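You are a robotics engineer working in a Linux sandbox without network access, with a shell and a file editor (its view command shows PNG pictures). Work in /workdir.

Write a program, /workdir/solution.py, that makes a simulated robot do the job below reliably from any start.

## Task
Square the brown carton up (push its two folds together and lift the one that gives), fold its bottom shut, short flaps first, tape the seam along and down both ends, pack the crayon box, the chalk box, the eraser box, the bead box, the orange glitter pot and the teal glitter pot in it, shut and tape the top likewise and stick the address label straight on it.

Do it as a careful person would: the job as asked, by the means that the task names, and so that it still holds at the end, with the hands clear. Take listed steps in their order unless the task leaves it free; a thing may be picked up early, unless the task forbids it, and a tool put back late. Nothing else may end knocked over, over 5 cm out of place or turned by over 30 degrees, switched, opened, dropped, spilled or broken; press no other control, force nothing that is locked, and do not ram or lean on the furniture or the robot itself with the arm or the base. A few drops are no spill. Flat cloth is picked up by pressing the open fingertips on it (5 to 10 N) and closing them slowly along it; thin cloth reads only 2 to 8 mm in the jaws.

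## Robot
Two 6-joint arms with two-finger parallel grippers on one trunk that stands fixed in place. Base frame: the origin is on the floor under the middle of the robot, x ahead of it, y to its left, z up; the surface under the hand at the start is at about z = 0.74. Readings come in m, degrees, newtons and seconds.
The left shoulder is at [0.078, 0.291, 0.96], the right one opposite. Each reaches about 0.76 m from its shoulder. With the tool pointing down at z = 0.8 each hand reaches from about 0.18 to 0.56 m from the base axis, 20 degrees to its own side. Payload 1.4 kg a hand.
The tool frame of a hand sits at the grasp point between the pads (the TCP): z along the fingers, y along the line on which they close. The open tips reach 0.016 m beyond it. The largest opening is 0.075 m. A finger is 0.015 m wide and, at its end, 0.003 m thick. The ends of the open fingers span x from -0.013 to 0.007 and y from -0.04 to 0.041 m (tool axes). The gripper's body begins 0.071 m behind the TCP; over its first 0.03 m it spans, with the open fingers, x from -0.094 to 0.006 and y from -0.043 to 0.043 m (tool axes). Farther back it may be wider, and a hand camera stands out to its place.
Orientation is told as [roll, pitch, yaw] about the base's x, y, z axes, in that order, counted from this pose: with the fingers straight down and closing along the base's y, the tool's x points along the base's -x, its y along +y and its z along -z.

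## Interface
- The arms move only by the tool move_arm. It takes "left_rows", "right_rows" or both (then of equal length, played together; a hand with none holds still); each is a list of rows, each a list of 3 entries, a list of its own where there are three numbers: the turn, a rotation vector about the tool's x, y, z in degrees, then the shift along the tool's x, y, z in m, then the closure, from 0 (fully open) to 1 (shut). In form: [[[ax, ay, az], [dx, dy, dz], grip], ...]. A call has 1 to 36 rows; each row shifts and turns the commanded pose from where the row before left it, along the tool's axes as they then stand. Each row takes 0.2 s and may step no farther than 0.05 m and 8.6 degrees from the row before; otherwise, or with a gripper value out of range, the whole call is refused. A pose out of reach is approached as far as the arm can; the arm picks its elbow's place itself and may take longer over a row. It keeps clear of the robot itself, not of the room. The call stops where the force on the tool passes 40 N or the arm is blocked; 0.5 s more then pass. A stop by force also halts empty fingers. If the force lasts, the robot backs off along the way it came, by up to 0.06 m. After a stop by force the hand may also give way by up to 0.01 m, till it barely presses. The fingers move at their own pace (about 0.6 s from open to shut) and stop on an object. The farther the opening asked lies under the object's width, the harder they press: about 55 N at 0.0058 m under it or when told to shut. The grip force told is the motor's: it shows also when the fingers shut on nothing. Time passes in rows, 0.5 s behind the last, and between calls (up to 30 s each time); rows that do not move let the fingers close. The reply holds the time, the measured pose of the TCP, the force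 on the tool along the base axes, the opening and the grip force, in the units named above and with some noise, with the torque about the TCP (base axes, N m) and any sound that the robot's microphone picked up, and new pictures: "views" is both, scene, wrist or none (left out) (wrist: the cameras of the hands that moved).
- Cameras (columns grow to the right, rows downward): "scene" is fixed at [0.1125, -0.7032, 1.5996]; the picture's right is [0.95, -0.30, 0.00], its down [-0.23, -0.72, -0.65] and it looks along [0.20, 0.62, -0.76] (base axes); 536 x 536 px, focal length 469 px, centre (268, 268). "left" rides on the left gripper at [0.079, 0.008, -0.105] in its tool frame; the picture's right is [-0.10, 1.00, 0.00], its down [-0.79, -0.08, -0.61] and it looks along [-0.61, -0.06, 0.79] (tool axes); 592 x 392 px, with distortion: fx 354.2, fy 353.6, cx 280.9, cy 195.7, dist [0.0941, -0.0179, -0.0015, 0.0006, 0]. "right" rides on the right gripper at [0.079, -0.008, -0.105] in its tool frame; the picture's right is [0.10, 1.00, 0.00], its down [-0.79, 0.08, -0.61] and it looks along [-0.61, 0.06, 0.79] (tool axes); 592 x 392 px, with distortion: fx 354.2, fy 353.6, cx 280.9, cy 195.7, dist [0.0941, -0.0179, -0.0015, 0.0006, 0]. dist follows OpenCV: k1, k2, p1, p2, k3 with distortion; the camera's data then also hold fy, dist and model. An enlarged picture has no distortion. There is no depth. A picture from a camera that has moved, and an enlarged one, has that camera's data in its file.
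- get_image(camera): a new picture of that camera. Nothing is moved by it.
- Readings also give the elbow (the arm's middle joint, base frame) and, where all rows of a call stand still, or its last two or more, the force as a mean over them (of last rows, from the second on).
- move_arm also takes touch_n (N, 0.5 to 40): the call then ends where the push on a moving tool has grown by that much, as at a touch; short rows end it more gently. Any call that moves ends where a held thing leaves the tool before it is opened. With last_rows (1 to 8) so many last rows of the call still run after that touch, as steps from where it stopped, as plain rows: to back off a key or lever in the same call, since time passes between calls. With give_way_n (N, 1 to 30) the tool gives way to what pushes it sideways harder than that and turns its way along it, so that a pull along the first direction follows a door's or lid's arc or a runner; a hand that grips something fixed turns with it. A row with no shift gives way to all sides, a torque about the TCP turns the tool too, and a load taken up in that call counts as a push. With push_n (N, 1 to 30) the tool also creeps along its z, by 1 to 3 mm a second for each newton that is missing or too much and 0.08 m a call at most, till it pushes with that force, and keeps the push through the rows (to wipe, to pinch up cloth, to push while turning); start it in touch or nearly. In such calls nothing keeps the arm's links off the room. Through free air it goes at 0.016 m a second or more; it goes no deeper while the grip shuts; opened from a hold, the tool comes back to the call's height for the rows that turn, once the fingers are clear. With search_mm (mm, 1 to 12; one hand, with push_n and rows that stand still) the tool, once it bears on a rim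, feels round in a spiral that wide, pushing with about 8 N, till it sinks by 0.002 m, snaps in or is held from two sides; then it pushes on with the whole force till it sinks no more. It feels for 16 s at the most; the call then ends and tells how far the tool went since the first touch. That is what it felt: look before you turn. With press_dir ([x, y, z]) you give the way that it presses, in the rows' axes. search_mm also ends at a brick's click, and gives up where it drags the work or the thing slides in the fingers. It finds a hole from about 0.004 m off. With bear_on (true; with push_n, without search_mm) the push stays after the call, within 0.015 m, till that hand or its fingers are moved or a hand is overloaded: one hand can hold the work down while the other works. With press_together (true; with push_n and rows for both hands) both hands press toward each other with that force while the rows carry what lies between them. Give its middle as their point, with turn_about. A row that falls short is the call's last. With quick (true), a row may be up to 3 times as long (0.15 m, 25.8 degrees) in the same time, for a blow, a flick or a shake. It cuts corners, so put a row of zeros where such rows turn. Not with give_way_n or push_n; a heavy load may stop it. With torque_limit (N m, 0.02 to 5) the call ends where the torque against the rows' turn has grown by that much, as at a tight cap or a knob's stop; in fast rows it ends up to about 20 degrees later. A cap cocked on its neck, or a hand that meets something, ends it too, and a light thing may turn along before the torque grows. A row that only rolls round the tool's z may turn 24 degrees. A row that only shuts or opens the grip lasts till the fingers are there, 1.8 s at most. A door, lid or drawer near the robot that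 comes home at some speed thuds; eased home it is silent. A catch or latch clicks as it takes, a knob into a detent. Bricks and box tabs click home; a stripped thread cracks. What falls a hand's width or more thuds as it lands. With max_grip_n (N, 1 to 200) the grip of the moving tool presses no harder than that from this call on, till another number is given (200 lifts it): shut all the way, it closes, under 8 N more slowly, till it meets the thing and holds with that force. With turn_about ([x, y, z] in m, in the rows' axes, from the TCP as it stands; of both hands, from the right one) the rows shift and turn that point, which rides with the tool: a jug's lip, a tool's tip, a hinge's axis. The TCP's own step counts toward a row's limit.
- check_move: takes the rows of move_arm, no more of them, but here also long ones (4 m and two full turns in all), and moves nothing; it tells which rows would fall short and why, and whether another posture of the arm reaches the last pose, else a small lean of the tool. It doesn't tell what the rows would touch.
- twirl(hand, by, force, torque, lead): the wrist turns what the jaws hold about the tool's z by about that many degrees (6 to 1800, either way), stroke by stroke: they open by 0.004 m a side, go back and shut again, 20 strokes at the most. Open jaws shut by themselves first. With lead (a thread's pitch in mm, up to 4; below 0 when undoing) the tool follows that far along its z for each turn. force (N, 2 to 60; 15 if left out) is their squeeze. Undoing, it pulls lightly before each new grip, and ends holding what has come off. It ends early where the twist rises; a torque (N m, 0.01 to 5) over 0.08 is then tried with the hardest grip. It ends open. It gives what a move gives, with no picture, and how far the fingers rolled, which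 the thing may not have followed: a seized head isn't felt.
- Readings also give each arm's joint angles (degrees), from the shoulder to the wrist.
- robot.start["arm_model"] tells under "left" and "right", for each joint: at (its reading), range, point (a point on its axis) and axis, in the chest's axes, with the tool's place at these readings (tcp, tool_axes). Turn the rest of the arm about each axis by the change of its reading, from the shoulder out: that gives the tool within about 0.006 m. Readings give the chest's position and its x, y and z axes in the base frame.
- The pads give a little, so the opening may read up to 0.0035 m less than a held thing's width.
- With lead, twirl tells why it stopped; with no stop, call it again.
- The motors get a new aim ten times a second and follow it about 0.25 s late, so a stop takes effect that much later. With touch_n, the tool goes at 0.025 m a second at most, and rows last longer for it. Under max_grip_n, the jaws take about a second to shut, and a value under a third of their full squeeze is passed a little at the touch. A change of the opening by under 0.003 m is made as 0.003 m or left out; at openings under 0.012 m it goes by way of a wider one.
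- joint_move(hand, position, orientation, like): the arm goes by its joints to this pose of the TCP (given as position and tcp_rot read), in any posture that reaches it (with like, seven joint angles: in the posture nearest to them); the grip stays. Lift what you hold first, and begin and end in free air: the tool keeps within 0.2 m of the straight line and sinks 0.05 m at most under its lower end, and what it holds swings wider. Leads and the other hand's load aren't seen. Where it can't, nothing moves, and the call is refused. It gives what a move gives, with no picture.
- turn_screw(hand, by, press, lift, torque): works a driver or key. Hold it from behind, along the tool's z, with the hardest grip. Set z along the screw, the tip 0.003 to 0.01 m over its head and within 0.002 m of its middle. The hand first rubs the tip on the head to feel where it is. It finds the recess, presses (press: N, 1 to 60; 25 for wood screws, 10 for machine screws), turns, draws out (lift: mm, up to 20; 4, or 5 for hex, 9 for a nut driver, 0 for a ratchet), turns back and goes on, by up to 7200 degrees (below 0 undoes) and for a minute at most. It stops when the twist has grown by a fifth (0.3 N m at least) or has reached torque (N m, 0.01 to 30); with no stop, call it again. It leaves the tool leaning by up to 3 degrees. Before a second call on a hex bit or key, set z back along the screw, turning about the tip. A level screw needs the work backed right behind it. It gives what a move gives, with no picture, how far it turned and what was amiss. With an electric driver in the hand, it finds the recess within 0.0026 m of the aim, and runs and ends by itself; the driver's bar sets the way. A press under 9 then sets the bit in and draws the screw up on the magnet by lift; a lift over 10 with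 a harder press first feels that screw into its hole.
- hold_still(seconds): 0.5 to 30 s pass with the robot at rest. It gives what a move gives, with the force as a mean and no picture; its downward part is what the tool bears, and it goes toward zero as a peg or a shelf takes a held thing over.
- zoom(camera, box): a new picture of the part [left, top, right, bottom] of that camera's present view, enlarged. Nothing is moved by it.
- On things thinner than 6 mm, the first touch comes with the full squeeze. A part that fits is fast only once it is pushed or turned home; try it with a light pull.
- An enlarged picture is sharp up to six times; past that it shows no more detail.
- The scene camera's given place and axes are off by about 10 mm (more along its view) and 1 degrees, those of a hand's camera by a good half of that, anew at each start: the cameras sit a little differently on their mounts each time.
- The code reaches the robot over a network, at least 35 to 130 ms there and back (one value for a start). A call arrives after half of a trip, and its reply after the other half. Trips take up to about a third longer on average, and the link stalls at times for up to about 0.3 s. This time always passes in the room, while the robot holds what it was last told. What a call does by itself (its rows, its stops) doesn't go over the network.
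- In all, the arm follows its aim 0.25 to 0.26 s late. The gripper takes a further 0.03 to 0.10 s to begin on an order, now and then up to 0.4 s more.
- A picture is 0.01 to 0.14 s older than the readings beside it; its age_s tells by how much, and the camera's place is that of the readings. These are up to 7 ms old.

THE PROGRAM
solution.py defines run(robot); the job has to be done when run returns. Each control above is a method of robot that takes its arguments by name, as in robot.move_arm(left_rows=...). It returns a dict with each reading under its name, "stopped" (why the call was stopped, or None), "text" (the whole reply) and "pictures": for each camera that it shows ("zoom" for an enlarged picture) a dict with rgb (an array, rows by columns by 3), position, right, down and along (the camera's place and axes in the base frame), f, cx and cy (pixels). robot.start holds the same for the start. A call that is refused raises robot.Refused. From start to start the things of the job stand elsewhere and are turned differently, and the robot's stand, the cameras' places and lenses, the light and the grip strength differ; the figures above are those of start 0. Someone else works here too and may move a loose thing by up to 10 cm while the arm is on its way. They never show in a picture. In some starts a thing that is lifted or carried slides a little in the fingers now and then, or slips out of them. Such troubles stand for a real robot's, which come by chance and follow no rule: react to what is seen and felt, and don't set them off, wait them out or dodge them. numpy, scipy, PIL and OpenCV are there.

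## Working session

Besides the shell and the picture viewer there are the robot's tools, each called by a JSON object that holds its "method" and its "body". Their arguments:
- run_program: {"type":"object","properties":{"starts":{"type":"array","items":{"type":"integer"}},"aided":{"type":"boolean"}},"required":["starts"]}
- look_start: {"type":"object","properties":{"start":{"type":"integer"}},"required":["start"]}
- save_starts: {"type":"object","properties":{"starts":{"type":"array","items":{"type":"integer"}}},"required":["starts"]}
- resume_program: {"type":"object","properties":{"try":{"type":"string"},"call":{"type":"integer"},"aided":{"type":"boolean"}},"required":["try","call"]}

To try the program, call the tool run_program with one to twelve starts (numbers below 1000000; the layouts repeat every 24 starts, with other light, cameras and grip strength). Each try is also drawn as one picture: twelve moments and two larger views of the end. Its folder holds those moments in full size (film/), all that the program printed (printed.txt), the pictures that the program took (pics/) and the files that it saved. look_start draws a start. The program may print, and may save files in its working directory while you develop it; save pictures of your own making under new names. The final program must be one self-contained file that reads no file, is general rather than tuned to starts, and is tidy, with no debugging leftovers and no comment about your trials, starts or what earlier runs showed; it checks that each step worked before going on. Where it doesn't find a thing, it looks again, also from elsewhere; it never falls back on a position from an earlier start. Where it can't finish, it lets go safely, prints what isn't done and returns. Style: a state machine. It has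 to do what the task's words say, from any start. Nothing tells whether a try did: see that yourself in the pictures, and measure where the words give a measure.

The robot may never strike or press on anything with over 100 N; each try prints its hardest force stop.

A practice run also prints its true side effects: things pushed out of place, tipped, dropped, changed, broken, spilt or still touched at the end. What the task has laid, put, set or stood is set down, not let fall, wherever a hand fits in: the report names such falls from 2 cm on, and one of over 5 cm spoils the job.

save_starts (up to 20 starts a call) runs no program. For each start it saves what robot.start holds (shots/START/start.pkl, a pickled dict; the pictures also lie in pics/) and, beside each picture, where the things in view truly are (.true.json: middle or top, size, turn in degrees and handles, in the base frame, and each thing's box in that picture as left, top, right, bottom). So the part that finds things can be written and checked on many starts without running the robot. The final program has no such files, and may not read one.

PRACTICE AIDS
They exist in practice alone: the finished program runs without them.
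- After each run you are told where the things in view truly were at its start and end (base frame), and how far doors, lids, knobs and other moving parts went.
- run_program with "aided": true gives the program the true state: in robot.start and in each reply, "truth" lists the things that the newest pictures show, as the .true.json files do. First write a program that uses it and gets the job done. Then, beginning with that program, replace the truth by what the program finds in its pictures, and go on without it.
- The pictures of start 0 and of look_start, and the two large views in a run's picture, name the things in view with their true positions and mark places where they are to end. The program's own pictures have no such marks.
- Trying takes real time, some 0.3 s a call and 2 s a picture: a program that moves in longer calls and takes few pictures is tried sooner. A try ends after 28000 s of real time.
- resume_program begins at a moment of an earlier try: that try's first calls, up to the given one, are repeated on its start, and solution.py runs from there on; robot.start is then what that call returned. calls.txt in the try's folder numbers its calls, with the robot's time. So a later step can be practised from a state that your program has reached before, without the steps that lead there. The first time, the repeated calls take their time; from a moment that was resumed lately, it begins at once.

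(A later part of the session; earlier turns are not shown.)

View /workdir/tmp/m.png

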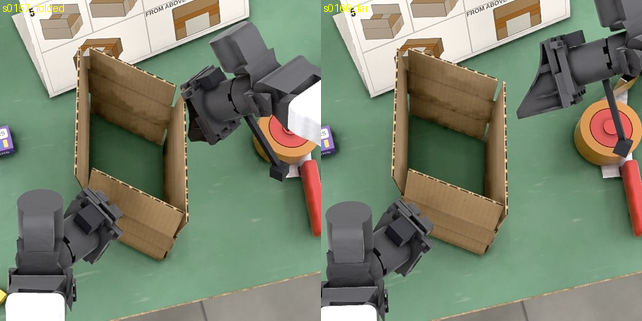

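```bash
cd /workdir
cat > dev/fold.py <<'E'
def over(C, x, y, h):
    return C.pose @ vec(x, y, HINGE_HEIGHT[NEAR] + h)
def mark(body, C):
    body.things['carton'] = C
def astride(C, side, hold, angle, lean, width, radius):
    """The tool pose whose outer fingertip lies on a flap at this angle, with the hand leaning into the carton."""
    along, skew, flip = hold
    R = C.flap_frame(side, 1, lean).R
    point = C.flap_frame(side, 1, angle) @ vec(-SKIN, along, radius) + R[:, 0] * max(width, 2 * SKIN) / 2
    return tip_at(point, R @ axes(vec(0, sin(skew), -cos(skew)), y=flip * X))
HOLDS = [(u, k, f) for u in (-.045, -.03, -.015, 0, .015, .03, .045) for k in range(-50, 51, 10) for f in (1, -1)]
def fold_keys(start, end, lean=50):
    keys = [(start, start, .045, .1), (start, start, .045, .045), ((start + lean) / 2, (start + lean) / 2, 0, .045), (lean, lean, 0, .045),
            (lean + 3, lean - 3, .018, .046), (lean + 8, lean - 8, .036, .048), (75, 28, .04, .05), (90, 18, .04, .05)]
    return keys + [(end, 20, .04, .05)] * (end > 90)
def best_hold(body, h, C, side, keys, holds=HOLDS, S=None):
    S = S or C
    room = np.min([body.ease(h, stack([astride(C, side, hold, *key) for hold in holds]),
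                             [(C if k < 2 else S).flap(s) for s in range(4) if s != side and C.upper[s] < 80], width=key[2], partner=body.other(h).q) for k, key in enumerate(keys)], 0)
    k = (np.minimum(room, 14) - [.03 * abs(o[1]) + 60 * abs(o[0]) for o in holds]).argmax()
    return holds[k], room[k]
def squared(C, side):
    S = C._replace(corner=90.0, pose=level(*C.pose.p, C.pose.yaw + (C.corner - 90) * (side in (NEAR, FAR))))
    return S._replace(pose=S.pose.shifted(C.hinge(side).p - S.hinge(side).p))
def fold(body, h, C, side, end, dbg=lambda t: None, holds=HOLDS):
    keys = fold_keys(C.upper[side], end); mark(body, C)
    hold, room = best_hold(body, h, C, side, keys, holds, squared(C, side)); log(h, side, hold, round(room))
    W = [astride(C, side, hold, *key) for key in keys]; F = (3.0 if side in (NEAR, FAR) else 4.5) * -Z
    body.approach(h, W[0], closure(keys[0][2]), 0)
    body.move(**{h: [W[1], 1, 1, 1, 1]}, speed=.08)
    body.move(**{h: [(W[2], .5 * F), (W[3], .7 * F)]}, speed=.06, spin=25); dbg('leaned')
    body.move(**{h: [(P, closure(key[2]), F) for P, key in zip(W[4:6], keys[4:6])]}, speed=.03, spin=25); dbg('opened')
    body.move(**{h: [(P, closure(key[2]), F) for P, key in zip(W[6:], keys[6:])]}, speed=.06, spin=25); dbg('down')
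    return hold, W
E
cat > tmp/t.py <<'E'
import sys; sys.path.insert(0,'/workdir/dev')
from off import *
log=print
exec(open('/workdir/dev/fold.py').read())
b=fake_body()
for low in (OPEN,SHUT):
  for x in (.44,.48,.52):
    for yaw in (-35,-45,-55):
        C=standing(x,.03,yaw,lower=low); row=[]
        for h,s,up in (('right',NEAR,(0,0,0,0)),('left',FAR,(60,0,0,0)),('right',LEFT,(90,90,0,0)),('left',RIGHT,(90,90,0,90))):
            hold,room=best_hold(b,h,C._replace(upper=up),s,fold_keys(0,115 if s<2 else 90)); row.append('%3d %-16s'%(room,hold))
        print(low[0],x,yaw,*row)
E
cat src/*.py > tmp/lib.py; python3 tmp/t.py
```

```text
0.0 0.44 -35   4 (0, 30, -1)      -82 (0.045, 40, 1)   -47 (0.045, 50, 1)    27 (0, -30, 1)     
0.0 0.44 -45   4 (0, 30, -1)      -56 (-0.045, -50, -1) -81 (0.045, 50, 1)    22 (0, -30, 1)     
0.0 0.44 -55   4 (0, 30, -1)      -27 (-0.045, -50, -1) -72 (-0.045, -50, -1)  20 (0, -30, 1)     
0.0 0.48 -35   4 (0, 30, -1)      -97 (-0.045, -50, -1) -61 (0.045, 50, 1)    26 (0, -30, 1)     
0.0 0.48 -45   4 (0, 30, -1)      -71 (-0.045, -50, -1) -90 (0.045, 50, 1)    22 (0, -30, 1)     
0.0 0.48 -55   5 (0.015, 40, -1)  -43 (-0.03, -50, -1) -99 (-0.045, -50, -1)  13 (0, -30, 1)     
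0.0 0.52 -35   5 (0.015, 40, -1)  -120 (-0.045, -50, -1) -79 (0.03, 50, 1)     29 (0, -40, 1)     
0.0 0.52 -45   5 (0.015, 40, -1)  -91 (-0.045, -50, -1) -109 (0.045, 50, 1)    18 (0, -30, 1)     
0.0 0.52 -55   5 (0.015, 40, -1)  -62 (0, -50, -1)     -133 (-0.045, -50, -1)  17 (0, -40, 1)     
90.0 0.44 -35   4 (0, 30, -1)      -53 (0.045, 30, 1)   -28 (0.045, 50, 1)    25 (0, -20, 1)     
90.0 0.44 -45   4 (0, 30, -1)      -35 (-0.045, -50, -1) -54 (0.045, 40, 1)    23 (0, -20, 1)     
90.0 0.44 -55   4 (0, 30, -1)      -16 (0.015, -50, -1) -48 (-0.045, -50, -1)  14 (0, -20, 1)     
90.0 0.48 -35   4 (0, 30, -1)      -78 (-0.045, -30, -1) -43 (0.045, 50, 1)    25 (0, -20, 1)     
90.0 0.48 -45   4 (0, 30, -1)      -53 (-0.045, -50, -1) -71 (0.045, 50, 1)    22 (0, -20, 1)     
90.0 0.48 -55   4 (0, 30, -1)      -25 (-0.03, -50, -1) -79 (-0.045, -40, -1)  20 (0, -30, 1)     
90.0 0.52 -35   4 (0, 30, -1)      -101 (-0.045, -40, -1) -61 (0.03, 50, 1)     25 (0, -30, 1)     
90.0 0.52 -45   4 (0, 30, -1)      -73 (-0.045, -50, -1) -90 (0.045, 50, 1)    21 (0, -30, 1)     
90.0 0.52 -55   4 (0, 30, -1)      -44 (0, -50, -1)     -112 (-0.045, -30, -1)  17 (0, -40, 1)     
```

```bash
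cd /workdir && cat > tmp/t.py <<'E'
import sys; sys.path.insert(0,'/workdir/dev')
from off import *
log=print
exec(open('/workdir/dev/fold.py').read())
b=fake_body()
for low in (OPEN,SHUT):
  for x,y in ((.44,.03),(.48,.03),(.48,-.03)):
    for yaw in (-25,-45,-65):
        C=standing(x,y,yaw,lower=low); row=[]
        for s,up in ((NEAR,(0,0,0,0)),(FAR,(60,0,0,0)),(LEFT,(90,90,0,0)),(RIGHT,(90,90,0,90))):
          for h in HANDS:
            hold,room=best_hold(b,h,C._replace(upper=up),s,fold_keys(0,115 if s<2 else 90)); row.append('%s%s%4d(%3d)'%('NFRL'[s],h[0],room,hold[1]))
        keys=[(47,47,.016,.045),(55,42,.03,.048),(70,40,.04,.05),(90,40,.04,.05)]
        hold,room=best_hold(b,'right',C._replace(upper=(90,90,0,0)),LEFT,keys,[(u,k,f) for u in (-.07,.07) for k in range(-30,31,10) for f in (1,-1)])
        print(low[0],x,y,yaw,*row,hold,round(room))
E
python3 tmp/t.py
```

```text
0.0 0.44 0.03 -25 Nl -31(-50) Nr   4( 30) Fl -51( 50) Fr   4(-40) Ll -10( 20) Lr -21( 50) Rl  28(-30) Rr -42(-50) (-0.07, 30, 1) 8
0.0 0.44 0.03 -45 Nl -33( 50) Nr   4( 30) Fl -56(-50) Fr   3(-30) Ll -10( 20) Lr -81( 50) Rl  22(-30) Rr -81(-50) (0.07, -30, -1) 8
0.0 0.44 0.03 -65 Nl -11( 50) Nr   5( 40) Fl  -3(-50) Fr   3(-30) Ll -10( 30) Lr -39(-50) Rl  16(-40) Rr -66( 50) (0.07, -30, -1) 8
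0.0 0.48 0.03 -25 Nl -61(-50) Nr   5( 40) Fl -84( 50) Fr  -5(-50) Ll -10( 30) Lr -32( 50) Rl  24(-30) Rr -53(-50) (-0.07, 30, 1) 8
0.0 0.48 0.03 -45 Nl -50( 50) Nr   4( 30) Fl -71(-50) Fr   4(-40) Ll -10( 30) Lr -90( 50) Rl  22(-30) Rr -87(-50) (0.07, -30, -1) 8
0.0 0.48 0.03 -65 Nl -11( 50) Nr   5( 40) Fl -13(-50) Fr   3(-30) Ll  -9( 50) Lr -70(-50) Rl  16(-40) Rr -79( 50) (0.07, -30, -1) 8
0.0 0.48 -0.03 -25 Nl -72(-50) Nr   5( 40) Fl -94( 50) Fr   0(-40) Ll -10( 30) Lr  15( 50) Rl  29(-40) Rr  -9(-50) (-0.07, 30, 1) 8
0.0 0.48 -0.03 -45 Nl -79( 40) Nr   4( 30) Fl-115(-50) Fr   3(-30) Ll  -9( 50) Lr -48( 50) Rl  27(-40) Rr -77(-30) (0.07, -30, -1) 8
0.0 0.48 -0.03 -65 Nl -24( 50) Nr   4( 30) Fl -55(-50) Fr   3(-30) Ll  -9( 50) Lr -63(-50) Rl  16(-40) Rr -79( 40) (-0.07, 30, 1) 8
90.0 0.44 0.03 -25 Nl -21(-50) Nr   4( 30) Fl -31( 50) Fr   3(-30) Ll -10( 20) Lr  13( 50) Rl  28(-20) Rr -26(-50) (-0.07, 30, 1) 8
90.0 0.44 0.03 -45 Nl -22( 50) Nr   4( 30) Fl -35(-50) Fr   3(-30) Ll -10( 20) Lr -54( 40) Rl  23(-20) Rr -78(-40) (0.07, -30, -1) 8
90.0 0.44 0.03 -65 Nl  -3( 50) Nr   4( 30) Fl  -2(-40) Fr   3(-30) Ll -10( 20) Lr -21(-50) Rl  17(-30) Rr -54( 50) (-0.07, 30, 1) 8
90.0 0.48 0.03 -25 Nl -49(-50) Nr   4( 30) Fl -63( 50) Fr   4(-40) Ll -10( 20) Lr -14( 50) Rl  21(-20) Rr -40(-50) (-0.07, 30, 1) 8
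90.0 0.48 0.03 -45 Nl -36( 50) Nr   4( 30) Fl -53(-50) Fr   3(-30) Ll -10( 20) Lr -71( 50) Rl  22(-20) Rr -80(-50) (0.07, -30, -1) 8
90.0 0.48 0.03 -65 Nl  -3( 50) Nr   4( 30) Fl  -2(-40) Fr   3(-30) Ll -10( 30) Lr -51(-50) Rl  16(-40) Rr -80( 40) (0.07, -30, -1) 8
90.0 0.48 -0.03 -25 Nl -60(-50) Nr   4( 30) Fl -76( 50) Fr   3(-30) Ll -10( 30) Lr  15( 50) Rl  26(-30) Rr   0(-50) (-0.07, 30, 1) 8
90.0 0.48 -0.03 -45 Nl -79( 40) Nr   4( 10) Fl -97(-50) Fr   3(-30) Ll -10( 30) Lr -29( 50) Rl  24(-30) Rr -62(-50) (0.07, -30, -1) 8
90.0 0.48 -0.03 -65 Nl -18( 50) Nr   4( 30) Fl -37(-50) Fr   3(-30) Ll -10( 30) Lr -40(-50) Rl  16(-40) Rr -73( 50) (-0.07, 30, 1) 8
```

```bash
cd /workdir && sed -i 's/^HOLDS = .*/HOLDS = [(u, k, f) for u in np.linspace(-.05, .05, 11).round(3) for k in range(-50, 51, 5) for f in (1, -1)]/' dev/fold.py && cat >> dev/fold.py <<'E'
def fold_short(body, C, side, dbg):
    hold, W = fold(body, 'right', C, side, 115, dbg)
    body.move(right=[(W[7], FREE), W[6], W[5], astride(C, side, hold, 35, 30, .04, .06)], speed=.1)
def straddle(C, roll, az, y, h, tilt, w, x=.07):
    R = pointing(C.pose.yaw + 90 + az, tilt, roll); n = R[:, 1] * np.sign(R[:, 1] @ C.pose.R[:, 1])
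    return tip_at(over(C, x, y, h) + n * w / 2, R)
def lock(body, C, dbg):
    mark(body, C)
    keys = [(.058, .07, 40, .075), (.058, -.008, 40, .075), (.073, -.008, 43, .06), (.073, -.008, 47, .016)]
    half = C.folded([LEFT], 45)
    up = [C.flap(LEFT), C.flap(RIGHT)]; wall = [C.wall(NEAR)]; hf = [half.flap(LEFT)]
    steps = [(over(C, -.064, -.005, .065), up, wall), (over(C, -.064, -.005, -.008), up, wall), (over(C, -.064, -.005, -.008), up[1:] + hf, wall),
             (over(C, -.08, -.012, .085), up[1:] + hf, wall), (over(C, -.08, .03, .085), up[1:], hf), (over(C, -.08, .03, .052), up[1:], hf), (over(C, -.08, .03, .002), up[1:], wall)]
    best = None
    for roll in (90, -90):
        W = [straddle(C, roll, 0, *k) for k in keys]; W.append(drawn_back(W[-1], .11)); q = body.right.angles(stack(W))
        L, room = body.orient('left', steps, q[[4, 1, 3, 3, 3, 3, 4]]); rr = room_in_joints(q); log(roll, ints(rr), 'left', round(room))
        if best is None or min(rr.min(), room) > best[0]: best = (min(rr.min(), room), W, L)
    _, W, L = best
    body.park('right')
    body.approach('left', L[0], 1, 0); body.move(left=[(L[1], -3 * Z)], speed=.07); mark(body, C.folded([NEAR], 95))
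    body.approach('right', W[0], 0, 0); body.move(right=[(W[1], -3.5 * Z)], speed=.07); dbg('both')
    body.move(L[2], [(W[2], closure(.06))], speed=.04); dbg('wall')
    body.move(right=[(W[2].toward(W[3], k), closure(.06 + k * (.016 - .06)), -3.5 * Z) for k in np.linspace(.2, 1, 5)] + [W[3]]); dbg('pinched')
    body.move(left=[(L[3], FREE), L[4]], speed=.1); body.move(left=(L[5], -3.5 * Z), speed=.05); dbg('taken')
    body.move(right=[(closure(.024), FREE), W[4]], speed=.1); dbg('out')
    body.move(left=[(L[6], -6 * Z), -8 * Z], speed=.06); dbg('left shut')
def last_flap(body, C, dbg):
    keys = fold_keys(0, 90) + [(90, 5, .075, .04)]; mark(body, C)
    R, room = body.orient('right', [(over(C, .085, .04, h), [C.flap(RIGHT)], [C.flap(LEFT)]) for h in (.04, .008)], [body.left.q] * 2); log('right', round(room))
    body.approach('right', R[0], 1, 0); body.move(right=[R[1], -6 * Z], speed=.06)
    body.move(left=(body.left.aimed.shifted(.03 * Z), FREE)); dbg('handed')
    hold, W = fold(body, 'left', C, RIGHT, 90, dbg)
    body.move(left=[(astride(C, RIGHT, hold, 90, 0, .06, .046), closure(.06), -9 * Z)], speed=.04); dbg('spanned')
    body.move(right=(R[0], FREE)); body.park('right')
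E
cat > dev/x39.py <<'E'
def experiment(job, body, state):
    C=job.C; mark(body,C)
    def step(tag):
        C=job.C=upright(true_carton(job.C,tag)); mark(body,C); checkpoint(tag); return C
    def dbg(t): arms(t); true_carton(C,t)
    def quiet(t): t=='down' and dbg(t)
    if state=='put':
        fold_short(body,C,NEAR,dbg); C=step('near'); state='near'
        if C.upper[NEAR]<40: return
    if state=='near':
        fold_short(body,C,FAR,quiet); C=step('shorts'); state='shorts'
        if C.upper[FAR]<40: return
    if state=='shorts':
        lock(body,C,dbg); C=step('locked'); state='locked'
        if C.upper[LEFT]<70: return
    last_flap(body,C,dbg); step('longs')
E
cat dev/fold.py dev/x39.py > tmp/e.py; dev/b.sh tmp/e.py runs/047_start14/ck_0135_put.pkl
cat > dev/l.sh <<'E'
#!/bin/bash
# show log of newest run and montage of its snapshots: dev/l.sh cols scale [glob...]
cd /workdir; d=$(dev/last.sh); cd $d; echo $d; sed -E 's/ in \([-0-9,]*\).*$//; s/ (Kw|Rw|Lw|[KFLR]t):[-0-9]+//g' log.txt | cut -c1-300 | perl -0pe 's/\n    tube/ tube/g; s/ axis \((-?[01]),(-?[01]),-100\)//g; s/ n\d+ res [\d.]+//g'
c=${1:-3}; s=${2:-0.7}; shift; shift
if [ $# -gt 0 ]; then f=$(for g in "$@"; do ls s*$g*.jpg; done); else f=$(ls s*.jpg); fi
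rm -f /workdir/tmp/m.png; [ -n "$f" ] && python3 /workdir/dev/mont.py /workdir/tmp/m.png $c $s $f
E
```

```text
resume: runs/047_start14/ck_0135_put.pkl
```

{"method": "resume_program", "body": {"try": "047_start14", "call": 135, "aided": true}}

```text
start 14: the program ran to its end; ended at 246 s after 13 calls; force stops 0; side effects: none; picture: runs/054_start14/film.png
truly, at the start (base frame, m): brown carton middle [0.458, 0.111, 0.742], turned -97.0 degrees; crayon box middle [0.397, 0.357, 0.75], turned -139.0 degrees; brown carton inside top [0.419, 0.116, 0.818], turned -97.0 degrees; chalk box middle [0.515, 0.395, 0.752], turned -133.0 degrees; eraser box middle [0.652, 0.281, 0.754], turned -88.0 degrees; bead box middle [0.668, 0.488, 0.755], turned 157.0 degrees; orange glitter pot middle [0.612, 0.379, 0.761], turned -89.0 degrees; teal glitter pot middle [0.458, 0.507, 0.761], turned 27.0 degrees; address label middle [0.58, -0.406, 0.815], turned -89.0 degrees; brown carton back bottom flap middle [0.357, -0.027, 0.751], turned to 0.0 degrees (shut 90.0, open 0.0); brown carton back wall middle [0.44, -0.037, 0.751], turned to 178.0 degrees (shut 90.0, open 0.0); brown carton front bottom flap middle [0.375, 0.122, 0.742], turned to 0.0 degrees (shut 90.0, open 0.0); brown carton left bottom flap middle [0.383, 0.151, 0.748], turned to 0.0 degrees (shut 90.0, open 0.0); brown carton left wall middle [0.462, 0.141, 0.748], turned to 2.0 degrees (shut 90.0, open 0.0); brown carton back top flap middle [0.523, -0.048, 0.751], turned to 0.0 degrees (shut 90.0, open 0.0); brown carton front top flap middle [0.542, 0.101, 0.742], turned to 0.0 degrees (shut 90.0, open 0.0)
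truly, at the end (base frame, m): brown carton middle [0.429, -0.026, 0.861], turned -50.0 degrees; crayon box middle [0.397, 0.357, 0.75], turned -139.0 degrees; chalk box middle [0.515, 0.395, 0.752], turned -133.0 degrees; eraser box middle [0.652, 0.281, 0.754], turned -88.0 degrees; bead box middle [0.668, 0.488, 0.755], turned 157.0 degrees; orange glitter pot middle [0.612, 0.379, 0.761], turned -89.0 degrees; teal glitter pot middle [0.458, 0.507, 0.761], turned 27.0 degrees; address label middle [0.58, -0.406, 0.815], turned -89.0 degrees; brown carton left bottom flap middle [0.42, 0.104, 0.941], turned to 1.0 degrees (shut 90.0, open 0.0); brown carton front bottom flap middle [0.43, -0.026, 0.945], turned to 0.8 degrees (shut 90.0, open 0.0); brown carton left wall middle [0.419, 0.105, 0.861], turned to 89.5 degrees (shut 90.0, open 0.0); brown carton back bottom flap middle [0.552, 0.077, 0.945], turned to -10.3 degrees (shut 90.0, open 0.0); brown carton back wall middle [0.547, 0.073, 0.861], turned to 90.5 degrees (shut 90.0, open 0.0); brown carton right bottom flap middle [0.557, -0.058, 0.941], turned to 0.0 degrees (shut 90.0, open 0.0); brown carton left top flap middle [0.419, 0.106, 0.782], turned to -1.3 degrees (shut 90.0, open 0.0); brown carton right wall middle [0.557, -0.058, 0.861], turned to 89.5 degrees (shut 90.0, open 0.0)
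truly, parts that move: brown carton back bottom flap turns from 90 (shut) to 0 (open) degrees: 0 at the start, -10.4 to 0 on the way, -10.3 at the end; brown carton back wall turns from 90 (shut) to 0 (open) degrees: 178 at the start, 88.4 to 178 on the way, 90.5 at the end; brown carton front bottom flap turns from 90 (shut) to 0 (open) degrees: 0 at the start, -1 to 0.8 on the way, 0.8 at the end; brown carton left bottom flap turns from 90 (shut) to 0 (open) degrees: 0 at the start, 0 to 5.8 on the way, 1 at the end; brown carton left wall turns from 90 (shut) to 0 (open) degrees: 2 at the start, 2 to 91.6 on the way, 89.5 at the end; brown carton back top flap turns from 90 (shut) to 0 (open) degrees: 0 at the start, 0 to 0.7 on the way, 0.7 at the end; brown carton front top flap turns from 90 (shut) to 0 (open) degrees: 0 at the start, 0 to 0 on the way, -0 at the end; brown carton right bottom flap turns from 90 (shut) to 0 (open) degrees: 0 at the start, 0 to 0 on the way, 0 at the end
```

```bash
cd /workdir && dev/l.sh 5 0.55
```

```text
/workdir/runs/054_start14dev/l.sh: line 3: perl: command not found
```

View /workdir/tmp/m.png

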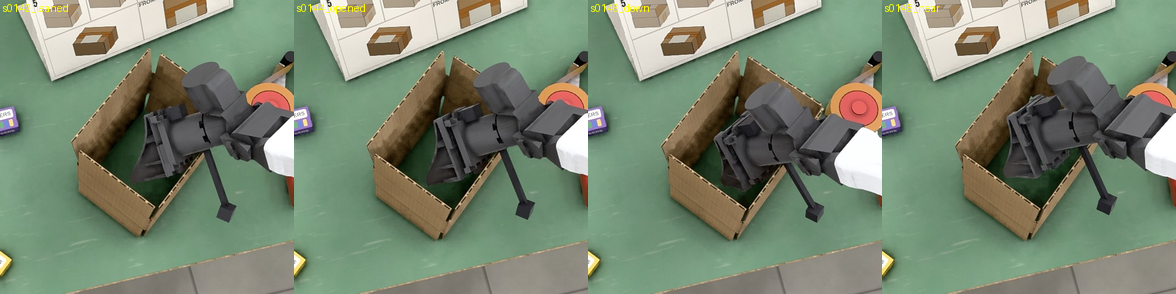

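```bash
cd /workdir && cat > dev/short.py <<'E'
import sys,re
s=open(sys.argv[1]).read()
s=re.sub(r' in \([-0-9,]*\).*','',s); s=re.sub(r' (Kw|Rw|Lw|[KFLR]t):[-0-9]+','',s) if len(sys.argv)<3 else s
s=s.replace('\n    tube',' tube'); s=re.sub(r' axis \(-?[01],-?[01],-100\)','',s); s=re.sub(r' n\d+ res [\d.]+','',s)
print('\n'.join(l[:300] for l in s.split('\n')))
E
sed -i '3s/.*/cd \/workdir; d=$(dev\/last.sh); cd $d; echo $d; python3 \/workdir\/dev\/short.py log.txt/' dev/l.sh; dev/l.sh 5 .55; cat runs/054_start14/calls.txt | tail -14 | cut -c1-200
```

```text
/workdir/runs/054_start14
right 0 (np.float64(0.0), 35, -1) 5
#141 t239 leaned l (242,561,933) e(0,0,-1) r(0,0,0) f(-2,0,-4) w40 | r (435,78,917) e(-4,-9,-15) r(-3,1,-1) f(0,0,2) w0
   #142 leaned  Kb:-10 Fb:-1 Lb:1 Rb:0 tube (490,25,861) yaw -50 th 90
#143 t241 opened l (242,562,933) e(0,0,-1) r(0,0,0) f(-1,0,-4) w40 | r (439,64,900) e(-11,-8,-19) r(-2,3,0) f(0,-1,-1) w36
   #144 opened  Kb:-10 Fb:-1 Lb:1 Rb:0 tube (489,24,861) yaw -50 th 90
#145 t243 down l (242,561,933) e(-1,0,-1) r(0,0,0) f(-1,0,-4) w40 | r (449,54,874) e(-7,-8,-3) r(-2,2,0) f(2,2,-4) w40
   #146 down  Kb:-10 Fb:1 Lb:1 tube (488,23,861) yaw -50 th 90
   #148 near  Kb:-10 Fb:1 Lb:1 Rb:0 tube (488,24,861) yaw -50 th 90
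== near #148 t246 wall 19
end #148 t246 wall 19

135 224.7 s move_arm
136 231.0 s move_arm
137 232.0 s move_arm
138 233.0 s move_arm
139 234.0 s move_arm
140 236.7 s move_arm
141 239.3 s move_arm
142 239.4 s zoom
143 241.1 s move_arm
144 241.2 s zoom
145 243.2 s move_arm
146 243.4 s zoom
147 245.8 s move_arm
148 245.9 s zoom
```

```bash
cd /workdir && python3 - <<'E'
s=open('dev/fold.py').read()
s=s.replace("def astride(C, side, hold, angle, lean, width, radius):","def astride(C, side, hold, angle, lean, width, radius, centred=False):")
s=s.replace("R[:, 0] * max(width, 2 * SKIN) / 2","R[:, 0] * (SKIN if centred else max(width / 2, SKIN))")
s=s.replace("(start, start, .045, .1), (start, start, .045, .045)","(start, start, .045, .1, True), (start, start, .045, .045, True)")
open('dev/fold.py','w').write(s)
E
cat dev/fold.py dev/x39.py > tmp/e.py; dev/b.sh tmp/e.py runs/047_start14/ck_0135_put.pkl
```

```text
resume: runs/047_start14/ck_0135_put.pkl
```

{"method": "resume_program", "body": {"try": "047_start14", "call": 135, "aided": true}}

```text
start 14: the program ran to its end; ended at 246 s after 13 calls; force stops 0; side effects: none; picture: runs/055_start14/film.png
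truly, at the start (base frame, m): brown carton middle [0.458, 0.111, 0.742], turned -97.0 degrees; crayon box middle [0.397, 0.357, 0.75], turned -139.0 degrees; brown carton inside top [0.419, 0.116, 0.818], turned -97.0 degrees; chalk box middle [0.515, 0.395, 0.752], turned -133.0 degrees; eraser box middle [0.652, 0.281, 0.754], turned -88.0 degrees; bead box middle [0.668, 0.488, 0.755], turned 157.0 degrees; orange glitter pot middle [0.612, 0.379, 0.761], turned -89.0 degrees; teal glitter pot middle [0.458, 0.507, 0.761], turned 27.0 degrees; address label middle [0.58, -0.406, 0.815], turned -89.0 degrees; brown carton back bottom flap middle [0.357, -0.027, 0.751], turned to 0.0 degrees (shut 90.0, open 0.0); brown carton back wall middle [0.44, -0.037, 0.751], turned to 178.0 degrees (shut 90.0, open 0.0); brown carton front bottom flap middle [0.375, 0.122, 0.742], turned to 0.0 degrees (shut 90.0, open 0.0); brown carton left bottom flap middle [0.383, 0.151, 0.748], turned to 0.0 degrees (shut 90.0, open 0.0); brown carton left wall middle [0.462, 0.141, 0.748], turned to 2.0 degrees (shut 90.0, open 0.0); brown carton back top flap middle [0.523, -0.048, 0.751], turned to 0.0 degrees (shut 90.0, open 0.0); brown carton front top flap middle [0.542, 0.101, 0.742], turned to 0.0 degrees (shut 90.0, open 0.0)
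truly, at the end (base frame, m): brown carton middle [0.456, -0.054, 0.861], turned -50.0 degrees; crayon box middle [0.397, 0.357, 0.75], turned -139.0 degrees; chalk box middle [0.515, 0.395, 0.752], turned -133.0 degrees; eraser box middle [0.652, 0.281, 0.754], turned -88.0 degrees; bead box middle [0.668, 0.488, 0.755], turned 157.0 degrees; orange glitter pot middle [0.612, 0.379, 0.761], turned -89.0 degrees; teal glitter pot middle [0.458, 0.507, 0.761], turned 27.0 degrees; address label middle [0.58, -0.406, 0.815], turned -89.0 degrees; brown carton left bottom flap middle [0.458, 0.06, 0.939], turned to 20.1 degrees (shut 90.0, open 0.0); brown carton left wall middle [0.451, 0.071, 0.861], turned to 83.4 degrees (shut 90.0, open 0.0); brown carton front bottom flap middle [0.455, -0.054, 0.945], turned to -1.5 degrees (shut 90.0, open 0.0); brown carton back bottom flap middle [0.589, 0.037, 0.945], turned to -10.3 degrees (shut 90.0, open 0.0); brown carton left top flap middle [0.45, 0.072, 0.782], turned to -1.3 degrees (shut 90.0, open 0.0); brown carton back wall middle [0.583, 0.032, 0.861], turned to 96.6 degrees (shut 90.0, open 0.0); brown carton front top flap middle [0.456, -0.054, 0.778], turned to -1.1 degrees (shut 90.0, open 0.0); brown carton right bottom flap middle [0.589, -0.092, 0.941], turned to -0.0 degrees (shut 90.0, open 0.0)
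truly, parts that move: brown carton back bottom flap turns from 90 (shut) to 0 (open) degrees: 0 at the start, -10.4 to 0 on the way, -10.3 at the end; brown carton back wall turns from 90 (shut) to 0 (open) degrees: 178 at the start, 94.6 to 178 on the way, 96.6 at the end; brown carton front bottom flap turns from 90 (shut) to 0 (open) degrees: 0 at the start, -2.8 to 0 on the way, -1.5 at the end; brown carton left bottom flap turns from 90 (shut) to 0 (open) degrees: 0 at the start, 0 to 48.2 on the way, 20.1 at the end; brown carton left wall turns from 90 (shut) to 0 (open) degrees: 2 at the start, 2 to 85.4 on the way, 83.4 at the end; brown carton back top flap turns from 90 (shut) to 0 (open) degrees: 0 at the start, 0 to 1 on the way, 1 at the end; brown carton front top flap turns from 90 (shut) to 0 (open) degrees: 0 at the start, -3.5 to 0.5 on the way, -1.1 at the end; brown carton right bottom flap turns from 90 (shut) to 0 (open) degrees: 0 at the start, 0 to 0 on the way, -0 at the end
```

```bash
cd /workdir && dev/l.sh 5 0.55
```

```text
/workdir/runs/055_start14
right 0 (np.float64(0.0), 35, -1) 5
#141 t239 leaned l (242,562,933) e(0,0,-1) r(0,0,0) f(-1,0,-4) w40 | r (437,83,927) e(-2,-5,-5) r(-2,0,0) f(0,-1,2) w2
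   #142 leaned  Kb:-10 Fb:-3 Lb:48 Rb:0 tube (495,21,862) yaw -52 th 84
#143 t241 opened l (242,561,933) e(0,0,-1) r(0,0,0) f(-1,0,-4) w40 | r (443,74,916) e(-7,2,-3) r(1,1,1) f(0,-2,-4) w36
   #144 opened  Kb:-10 Fb:-2 Lb:40 Rb:0 tube (499,16,861) yaw -51 th 84
#145 t243 down l (242,561,933) e(-1,-1,-1) r(0,0,0) f(-1,0,-4) w40 | r (451,75,902) e(-6,13,25) r(5,2,2) f(5,4,-11) w40
   #146 down  Kb:-10 Fb:-2 Lb:29 tube (514,5,867) yaw -50 axis (3,-5,-100) th 83
   #148 near  Kb:-10 Fb:-2 Lb:20 tube (520,-11,861) yaw -50 th 83
== near #148 t246 wall 26
end #148 t246 wall 26
```

View /workdir/tmp/m.png

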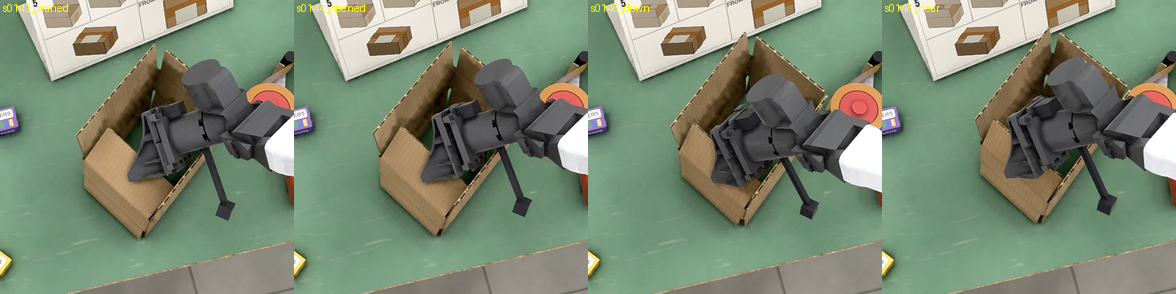

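```bash
cd /workdir
python3 - <<'E'
import cv2,numpy as np
a=cv2.imread('runs/053_start14/s0160_far.jpg'); print(a.shape); h=a.shape[0]
b=cv2.imread('runs/052_start14/s0150_left.jpg')
c=cv2.resize(a[20:240,316:536],None,fx=2.5,fy=2.5,interpolation=cv2.INTER_CUBIC); d=cv2.resize(b[130:350,0:220],None,fx=2.5,fy=2.5,interpolation=cv2.INTER_CUBIC)
cv2.imwrite('tmp/m.png',(255*(np.hstack([c,d])/255.)**.6).astype(np.uint8))
E
```

```text
(536, 536, 3)
```

View /workdir/tmp/m.png

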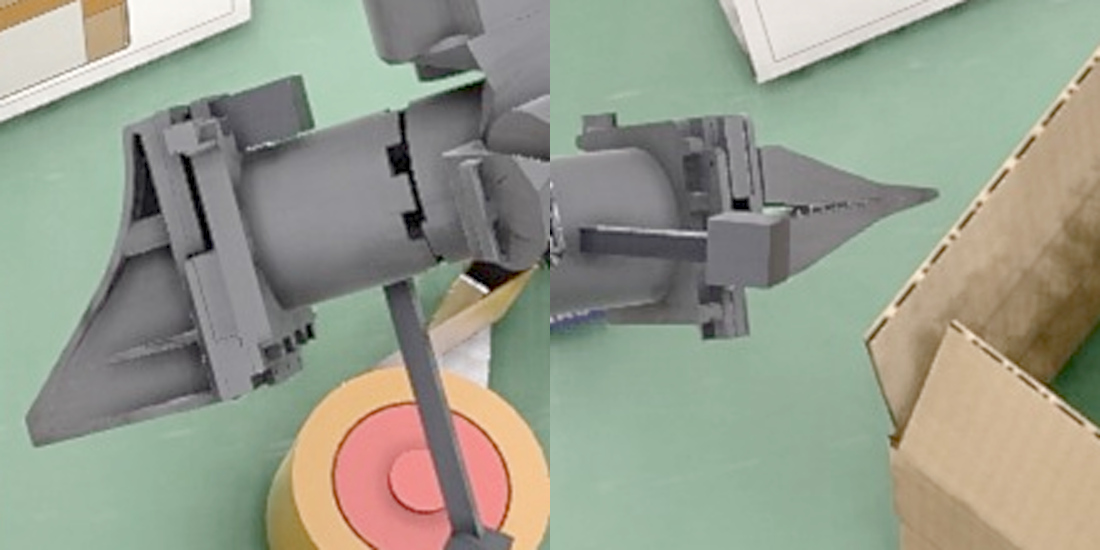

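```bash
cd /workdir
cat >> dev/fold.py <<'E'
TOE, HEEL = vec(-.0105, 0, .016), vec(-.094, 0, -.063)
def foot(C, x, y, h, skew, swing=0, tilt=43.5, toward=180):
    R = C.pose.R @ rot(Z, swing) @ rot(X, skew) @ pointing(toward, tilt, 180)
    return Pose(over(C, x, y, h) - R @ (TOE + HEEL) / 2, R)
E
cat > tmp/t.py <<'E'
import sys; sys.path.insert(0,'/workdir/dev')
from off import *
log=print
exec(open('/workdir/dev/fold.py').read())
b=fake_body()
LH=[(u,k,f) for u in (-.085,-.07) for k in range(20,61,10) for f in (1,-1)]
RH=[(-u,-k,f) for u,k,f in LH]
for low in (OPEN,SHUT):
  for x,y in ((.44,0),(.44,-.04),(.48,.02),(.48,-.04),(.51,-.04)):
    for yaw in (-45,-60,-75,-90):
        C=standing(x,y,yaw,lower=low); row=[]
        for sk in (0,10,20,30):
            row.append('%4d'%max(b.right.room(*[foot(C,0,-.015,h,sk,sw) for h in (0,.06)]) for sw in (0,)))
        row.append('sw-15 %4d'%b.right.room(*[foot(C,0,-.015,h,15,-15) for h in (0,.06)]))
        for s,H in ((LEFT,LH),(RIGHT,RH)):
            keys=[(0,0,.045,.1,True)]+[(a,a,0,.045) for a in (0,25,50,75)]
            r=[b.left.room(*[astride(C,s,h,*k) for k in keys]) for h in H]; k=np.argmax(r); row.append('%s%4d %s'%('NFRL'[s],r[k],H[k]))
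        print(low[0],x,y,yaw,*row)
E
python3 tmp/t.py
```

```text
0.0 0.44 0 -45  -25    1   17   26 sw-15   32 L  23 (-0.07, 50, -1) R  19 (0.07, -60, 1)
0.0 0.44 0 -60    9   26   31   31 sw-15   10 L  26 (-0.085, 30, -1) R   1 (0.07, -60, 1)
0.0 0.44 0 -75    9    9   10   11 sw-15   -7 L  17 (-0.07, 40, -1) R  -4 (0.085, -60, 1)
0.0 0.44 0 -90  -10   -9   -6   -3 sw-15  -23 L  18 (-0.085, 50, 1) R -27 (0.07, -60, -1)
0.0 0.44 -0.04 -45  -16    0   14   25 sw-15   29 L  26 (-0.07, 50, -1) R  18 (0.07, -60, 1)
0.0 0.44 -0.04 -60    7   23   30   29 sw-15   16 L  29 (-0.07, 40, -1) R   7 (0.07, -60, 1)
0.0 0.44 -0.04 -75   16   16   16   17 sw-15   -2 L  21 (-0.07, 40, -1) R  -5 (0.07, -60, 1)
0.0 0.44 -0.04 -90   -4   -3   -2    0 sw-15  -19 L  14 (-0.07, 60, -1) R -23 (0.07, -60, -1)
0.0 0.48 0.02 -45  -58  -28    5   25 sw-15   25 L  25 (-0.07, 40, -1) R  15 (0.07, -60, 1)
0.0 0.48 0.02 -60  -15   16   31   31 sw-15   11 L  23 (-0.07, 40, -1) R  -1 (0.07, -60, 1)
0.0 0.48 0.02 -75   10   10   10   12 sw-15   -7 L  15 (-0.085, 40, -1) R -14 (0.07, -60, 1)
0.0 0.48 0.02 -90  -10   -8   -6   -3 sw-15  -22 L  14 (-0.07, 60, 1) R -40 (0.07, -60, -1)
0.0 0.48 -0.04 -45  -48  -22    3   19 sw-15   21 L  29 (-0.07, 50, -1) R  24 (0.07, -60, 1)
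0.0 0.48 -0.04 -60   -5   14   30   28 sw-15   19 L  30 (-0.07, 40, -1) R   5 (0.07, -60, 1)
0.0 0.48 -0.04 -75   19   18   19   19 sw-15    0 L  18 (-0.07, 50, -1) R  -5 (0.085, -60, 1)
0.0 0.48 -0.04 -90   -2   -1    0    2 sw-15  -16 L  10 (-0.085, 60, 1) R -36 (0.07, -60, -1)
0.0 0.51 -0.04 -45  -70  -44  -17   10 sw-15   13 L  30 (-0.07, 50, -1) R  23 (0.07, -60, 1)
0.0 0.51 -0.04 -60  -30    3   24   28 sw-15   21 L  29 (-0.085, 40, -1) R   4 (0.07, -60, 1)
0.0 0.51 -0.04 -75   12   20   20   21 sw-15    1 L  18 (-0.085, 50, -1) R  -5 (0.085, -60, 1)
0.0 0.51 -0.04 -90    0    0    1    3 sw-15  -15 L -12 (-0.07, 60, 1) R -60 (0.07, -60, -1)
90.0 0.44 0 -45    0   16   29   26 sw-15   32 L  18 (-0.07, 40, -1) R  10 (0.07, -50, 1)
90.0 0.44 0 -60   24   31   31   31 sw-15   10 L  19 (-0.07, 30, -1) R   2 (0.07, -60, 1)
90.0 0.44 0 -75    9    9   10   11 sw-15   -7 L  17 (-0.07, 20, -1) R  -4 (0.085, -60, 1)
90.0 0.44 0 -90  -10   -9   -6   -3 sw-15  -23 L   7 (-0.085, 60, 1) R -19 (0.07, -60, -1)
90.0 0.44 -0.04 -45    0   15   28   25 sw-15   31 L  15 (-0.07, 40, -1) R  16 (0.07, -50, 1)
90.0 0.44 -0.04 -60   22   32   30   29 sw-15   16 L  24 (-0.085, 30, -1) R   7 (0.07, -60, 1)
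90.0 0.44 -0.04 -75   16   16   16   16 sw-15   -2 L  16 (-0.085, 20, -1) R  -1 (0.07, -50, 1)
90.0 0.44 -0.04 -90   -4   -3   -2    0 sw-15  -19 L   7 (-0.085, 60, 1) R -15 (0.07, -60, -1)
90.0 0.48 0.02 -45  -34    0   22   26 sw-15   32 L  18 (-0.07, 40, -1) R  11 (0.07, -60, 1)
90.0 0.48 0.02 -60   11   31   31   31 sw-15   10 L  23 (-0.085, 20, -1) R   0 (0.07, -40, 1)
90.0 0.48 0.02 -75   10   10   10   11 sw-15   -7 L   7 (-0.085, 20, -1) R  -5 (0.07, -60, 1)
90.0 0.48 0.02 -90  -10   -8   -6   -3 sw-15  -22 L  16 (-0.085, 60, 1) R -33 (0.07, -60, -1)
90.0 0.48 -0.04 -45  -24    2   18   25 sw-15   31 L  20 (-0.07, 40, -1) R  14 (0.07, -50, 1)
90.0 0.48 -0.04 -60   11   28   30   28 sw-15   19 L  28 (-0.07, 30, -1) R   5 (0.07, -60, 1)
90.0 0.48 -0.04 -75   19   18   19   19 sw-15    0 L  13 (-0.07, 30, -1) R  -5 (0.085, -60, 1)
90.0 0.48 -0.04 -90   -2   -1    0    2 sw-15  -16 L  11 (-0.085, 50, 1) R -30 (0.07, -60, -1)
90.0 0.51 -0.04 -45  -47  -20    8   25 sw-15   28 L  23 (-0.07, 40, -1) R  15 (0.07, -60, 1)
90.0 0.51 -0.04 -60   -2   20   30   28 sw-15   21 L  26 (-0.085, 30, -1) R   4 (0.07, -60, 1)
90.0 0.51 -0.04 -75   20   20   20   21 sw-15    1 L  12 (-0.07, 40, -1) R  -5 (0.085, -60, 1)
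90.0 0.51 -0.04 -90    0    0    1    3 sw-15  -15 L  11 (-0.085, 60, 1) R -55 (0.07, -60, -1)
```

```bash
cd /workdir
cat > dev/fold.py <<'E'
def over(C, x, y, h):
    return C.pose @ vec(x, y, HINGE_HEIGHT[NEAR] + h)
def mark(body, C):
    body.things['carton'] = C
def astride(C, side, hold, angle, lean, width, radius, centred=False):
    """The tool pose whose outer fingertip lies on a flap at this angle, with the hand leaning into the carton."""
    along, skew, flip = hold
    R = C.flap_frame(side, 1, lean).R
    point = C.flap_frame(side, 1, angle) @ vec(-SKIN, along, radius) + R[:, 0] * (SKIN if centred else max(width / 2, SKIN))
    return tip_at(point, R @ axes(vec(0, sin(skew), -cos(skew)), y=flip * X))
HOLDS = [(float(u), k, f) for u in np.linspace(-.05, .05, 11).round(3) for k in range(-50, 51, 5) for f in (1, -1)]
def pinch_keys(start, *leans):
    return [(start, start, .045, .1, True), (start, start, .045, .045, True)] + [(a, a, 0, .045) for a in leans]
def press_keys(lean, end):
    return [(lean + 3, lean - 3, .018, .046), (lean + 8, lean - 8, .036, .048), (max(75, lean + 12), 28, .04, .05), (90, 18, .04, .05)] + [(end, 30, .04, .05)] * (end > 90)
def best_hold(body, h, side, keys, cartons, holds=HOLDS, partner=None):
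    rooms = []
    for k, key in enumerate(keys):
        C = cartons[min(k, len(cartons) - 1)]
        rooms.append(body.ease(h, stack([astride(C, side, hold, *key) for hold in holds]), [C.flap(s) for s in range(4) if s != side and C.upper[s] < 80],
                               width=key[2], partner=body.other(h).q if partner is None else partner[min(k, len(partner) - 1)]))
    room = np.min(rooms, 0)
    k = (np.minimum(room, 14) - [.02 * abs(o[1]) + 30 * abs(o[0]) for o in holds]).argmax()
    log(' ', h, 'NFRL'[side], holds[k], ints(np.array(rooms)[:, k]))
    return holds[k], [astride(cartons[min(n, len(cartons) - 1)], side, holds[k], *key) for n, key in enumerate(keys)]
def pinch(body, h, W):
    body.approach(h, W[0], closure(.045), 0); body.move(**{h: [W[1], 1, 1, 1, 1]}, speed=.08)
def first_short(body, C, S, dbg):
    keys = pinch_keys(C.upper[FAR], 0, 25, 50) + press_keys(50, 125); mark(body, C); F = -3.0 * Z; U = S.pose.R[:, 0]
    hold, W = best_hold(body, 'right', FAR, keys, [C, C, S], partner=[body.left.angles(PARK['left'])])
    q = body.right.angles(stack(W))
    _, L = best_hold(body, 'left', NEAR, pinch_keys(C.upper[NEAR], 0, 0, 0, 0), [C, C, S], partner=q[[1, 1, 2, 3, 4, 7]])
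    pinch(body, 'right', W); pinch(body, 'left', L); dbg('both')
    body.move([L[2].shifted(.004 * Z), L[2]], [W[2].shifted(.004 * Z), W[2]], speed=.05, spin=20); dbg('square')
    body.move(right=[(W[3], .5 * F), (W[4], .7 * F)], speed=.06, spin=25); dbg('leaned')
    body.move([1.2 * U], [(P, closure(key[2]), F - 1.5 * U) for P, key in zip(W[5:7], keys[5:7])], speed=.03, spin=25); dbg('opened')
    body.move([1.2 * U, FREE], [(P, closure(key[2]), 3 * S.flap_frame(FAR, 1, key[0]).R[:, 0]) for P, key in zip(W[7:], keys[7:])], speed=.06, spin=25); dbg('down')
    body.move(right=[(W[8], FREE), W[7], W[6], astride(S, FAR, hold, 35, 30, .04, .06)], speed=.1)
def brace(body, h, C, side):
    H = C.hinge(side); mark(body, C)
    W, room = body.orient(h, [(H @ vec(-d, 0, -.012), [C.flap(s) for s in range(4)], [C.wall(side)]) for d in (.03, .008)], [body.other(h).q] * 2); log(h, 'brace', round(room))
    body.approach(h, W[0], 1, 0); body.move(**{h: [W[1]]}, speed=.06); return W
def second_short(body, C, dbg):
    B = brace(body, 'right', C, FAR); U = C.pose.R[:, 0]
    body.move(left=[closure(.04)] * 3 + [drawn_back(body.left.aimed, .06)], speed=.1)
    angles = np.linspace(C.upper[NEAR], 125, 9); st = fold_steps(C, (NEAR,), angles)[NEAR]
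    W, room = body.orient('left', st, [body.right.q] * len(st)); log('left room', round(room))
    body.approach('left', W[0], 1, 0)
    body.move([(P, 2.7 * min((a - angles[0]) / 15, 1) * C.flap_frame(NEAR, 1, a).R[:, 0]) for P, a in zip(W[1:], angles)], [-1.5 * cos(min(a, 90)) * (a > 5) * U for a in angles], speed=.06); dbg('down')
    body.move([(P, FREE) for P in W[-2:2:-1]], [(B[0], FREE)], speed=.12)
TOE, HEEL = vec(-.0105, 0, .016), vec(-.094, 0, -.063)
def foot(C, x, y, h, skew, swing=0, tilt=43.5, toward=180):
    R = C.pose.R @ rot(Z, swing) @ rot(X, skew) @ pointing(toward, tilt, 180)
    return Pose(over(C, x, y, h) - R @ (TOE + HEEL) / 2, R)
E
cat > dev/x40.py <<'E'
def experiment(job, body, state):
    C=job.C; mark(body,C)
    def step(tag):
        C=job.C=upright(true_carton(job.C,tag)); mark(body,C); checkpoint(tag); return C
    def dbg(t): arms(t); true_carton(job.C,t)
    if state=='put':
        S=job.C=standing(.48,-.02,-55); first_short(body,C,S,dbg); C=step('far'); state='far'
        if C.upper[FAR]<40: return
    if state=='far':
        second_short(body,C,dbg); C=step('shorts'); state='shorts'
        if C.upper[NEAR]<40: return
    body.park('left')
    body.approach('right',foot(C,0,-.01,.07,15),1,0)
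    for h in (.04,.02,0,-.01):
        body.move(right=(foot(C,0,-.01,h,15),-4*Z*(h<.03)),speed=.05); dbg(h)
E
cat dev/fold.py dev/x40.py > tmp/e.py; dev/b.sh tmp/e.py runs/047_start14/ck_0135_put.pkl
cat > tmp/t.py <<'E'
import sys; sys.path.insert(0,'/workdir/dev')
from off import *
log=print
ints=lambda v: np.round(v).astype(int)
exec(open('/workdir/dev/fold.py').read())
b=fake_body()
for low in (OPEN,SHUT):
  for th in (85,55)[:1+(low==OPEN)]:
    C=standing(.488,.03,-51,th,lower=low); S=standing(.48,-.02,-55,lower=low)
    keys = pinch_keys(0, 0, 25, 50) + press_keys(50, 125)
    hold, W = best_hold(b, 'right', FAR, keys, [C, C, S]); q = b.right.angles(stack(W))
    best_hold(b, 'left', NEAR, pinch_keys(0, 0, 0, 0, 0), [C, C, S], partner=q[[1, 1, 2, 3, 4, 7]])
E
python3 tmp/t.py
```

```text
resume: runs/047_start14/ck_0135_put.pkl
  right F (-0.01, -35, 1) [ 9 32 41 29  6  4  3  5  3  3]
  left N (-0.01, -20, 1) [-21  -4  -6  -6  -6  -6]
  right F (0.0, -35, 1) [10 32 40 22  5  5  5  5  5 -3]
  left N (0.01, 0, -1) [-26   1   2   2 -28 -11]
  right F (0.01, -25, 1) [19 34 43 32 12 12 12 12 12  5]
  left N (0.01, -30, 1) [-14 -12  -5  -5  -5  -5]
```

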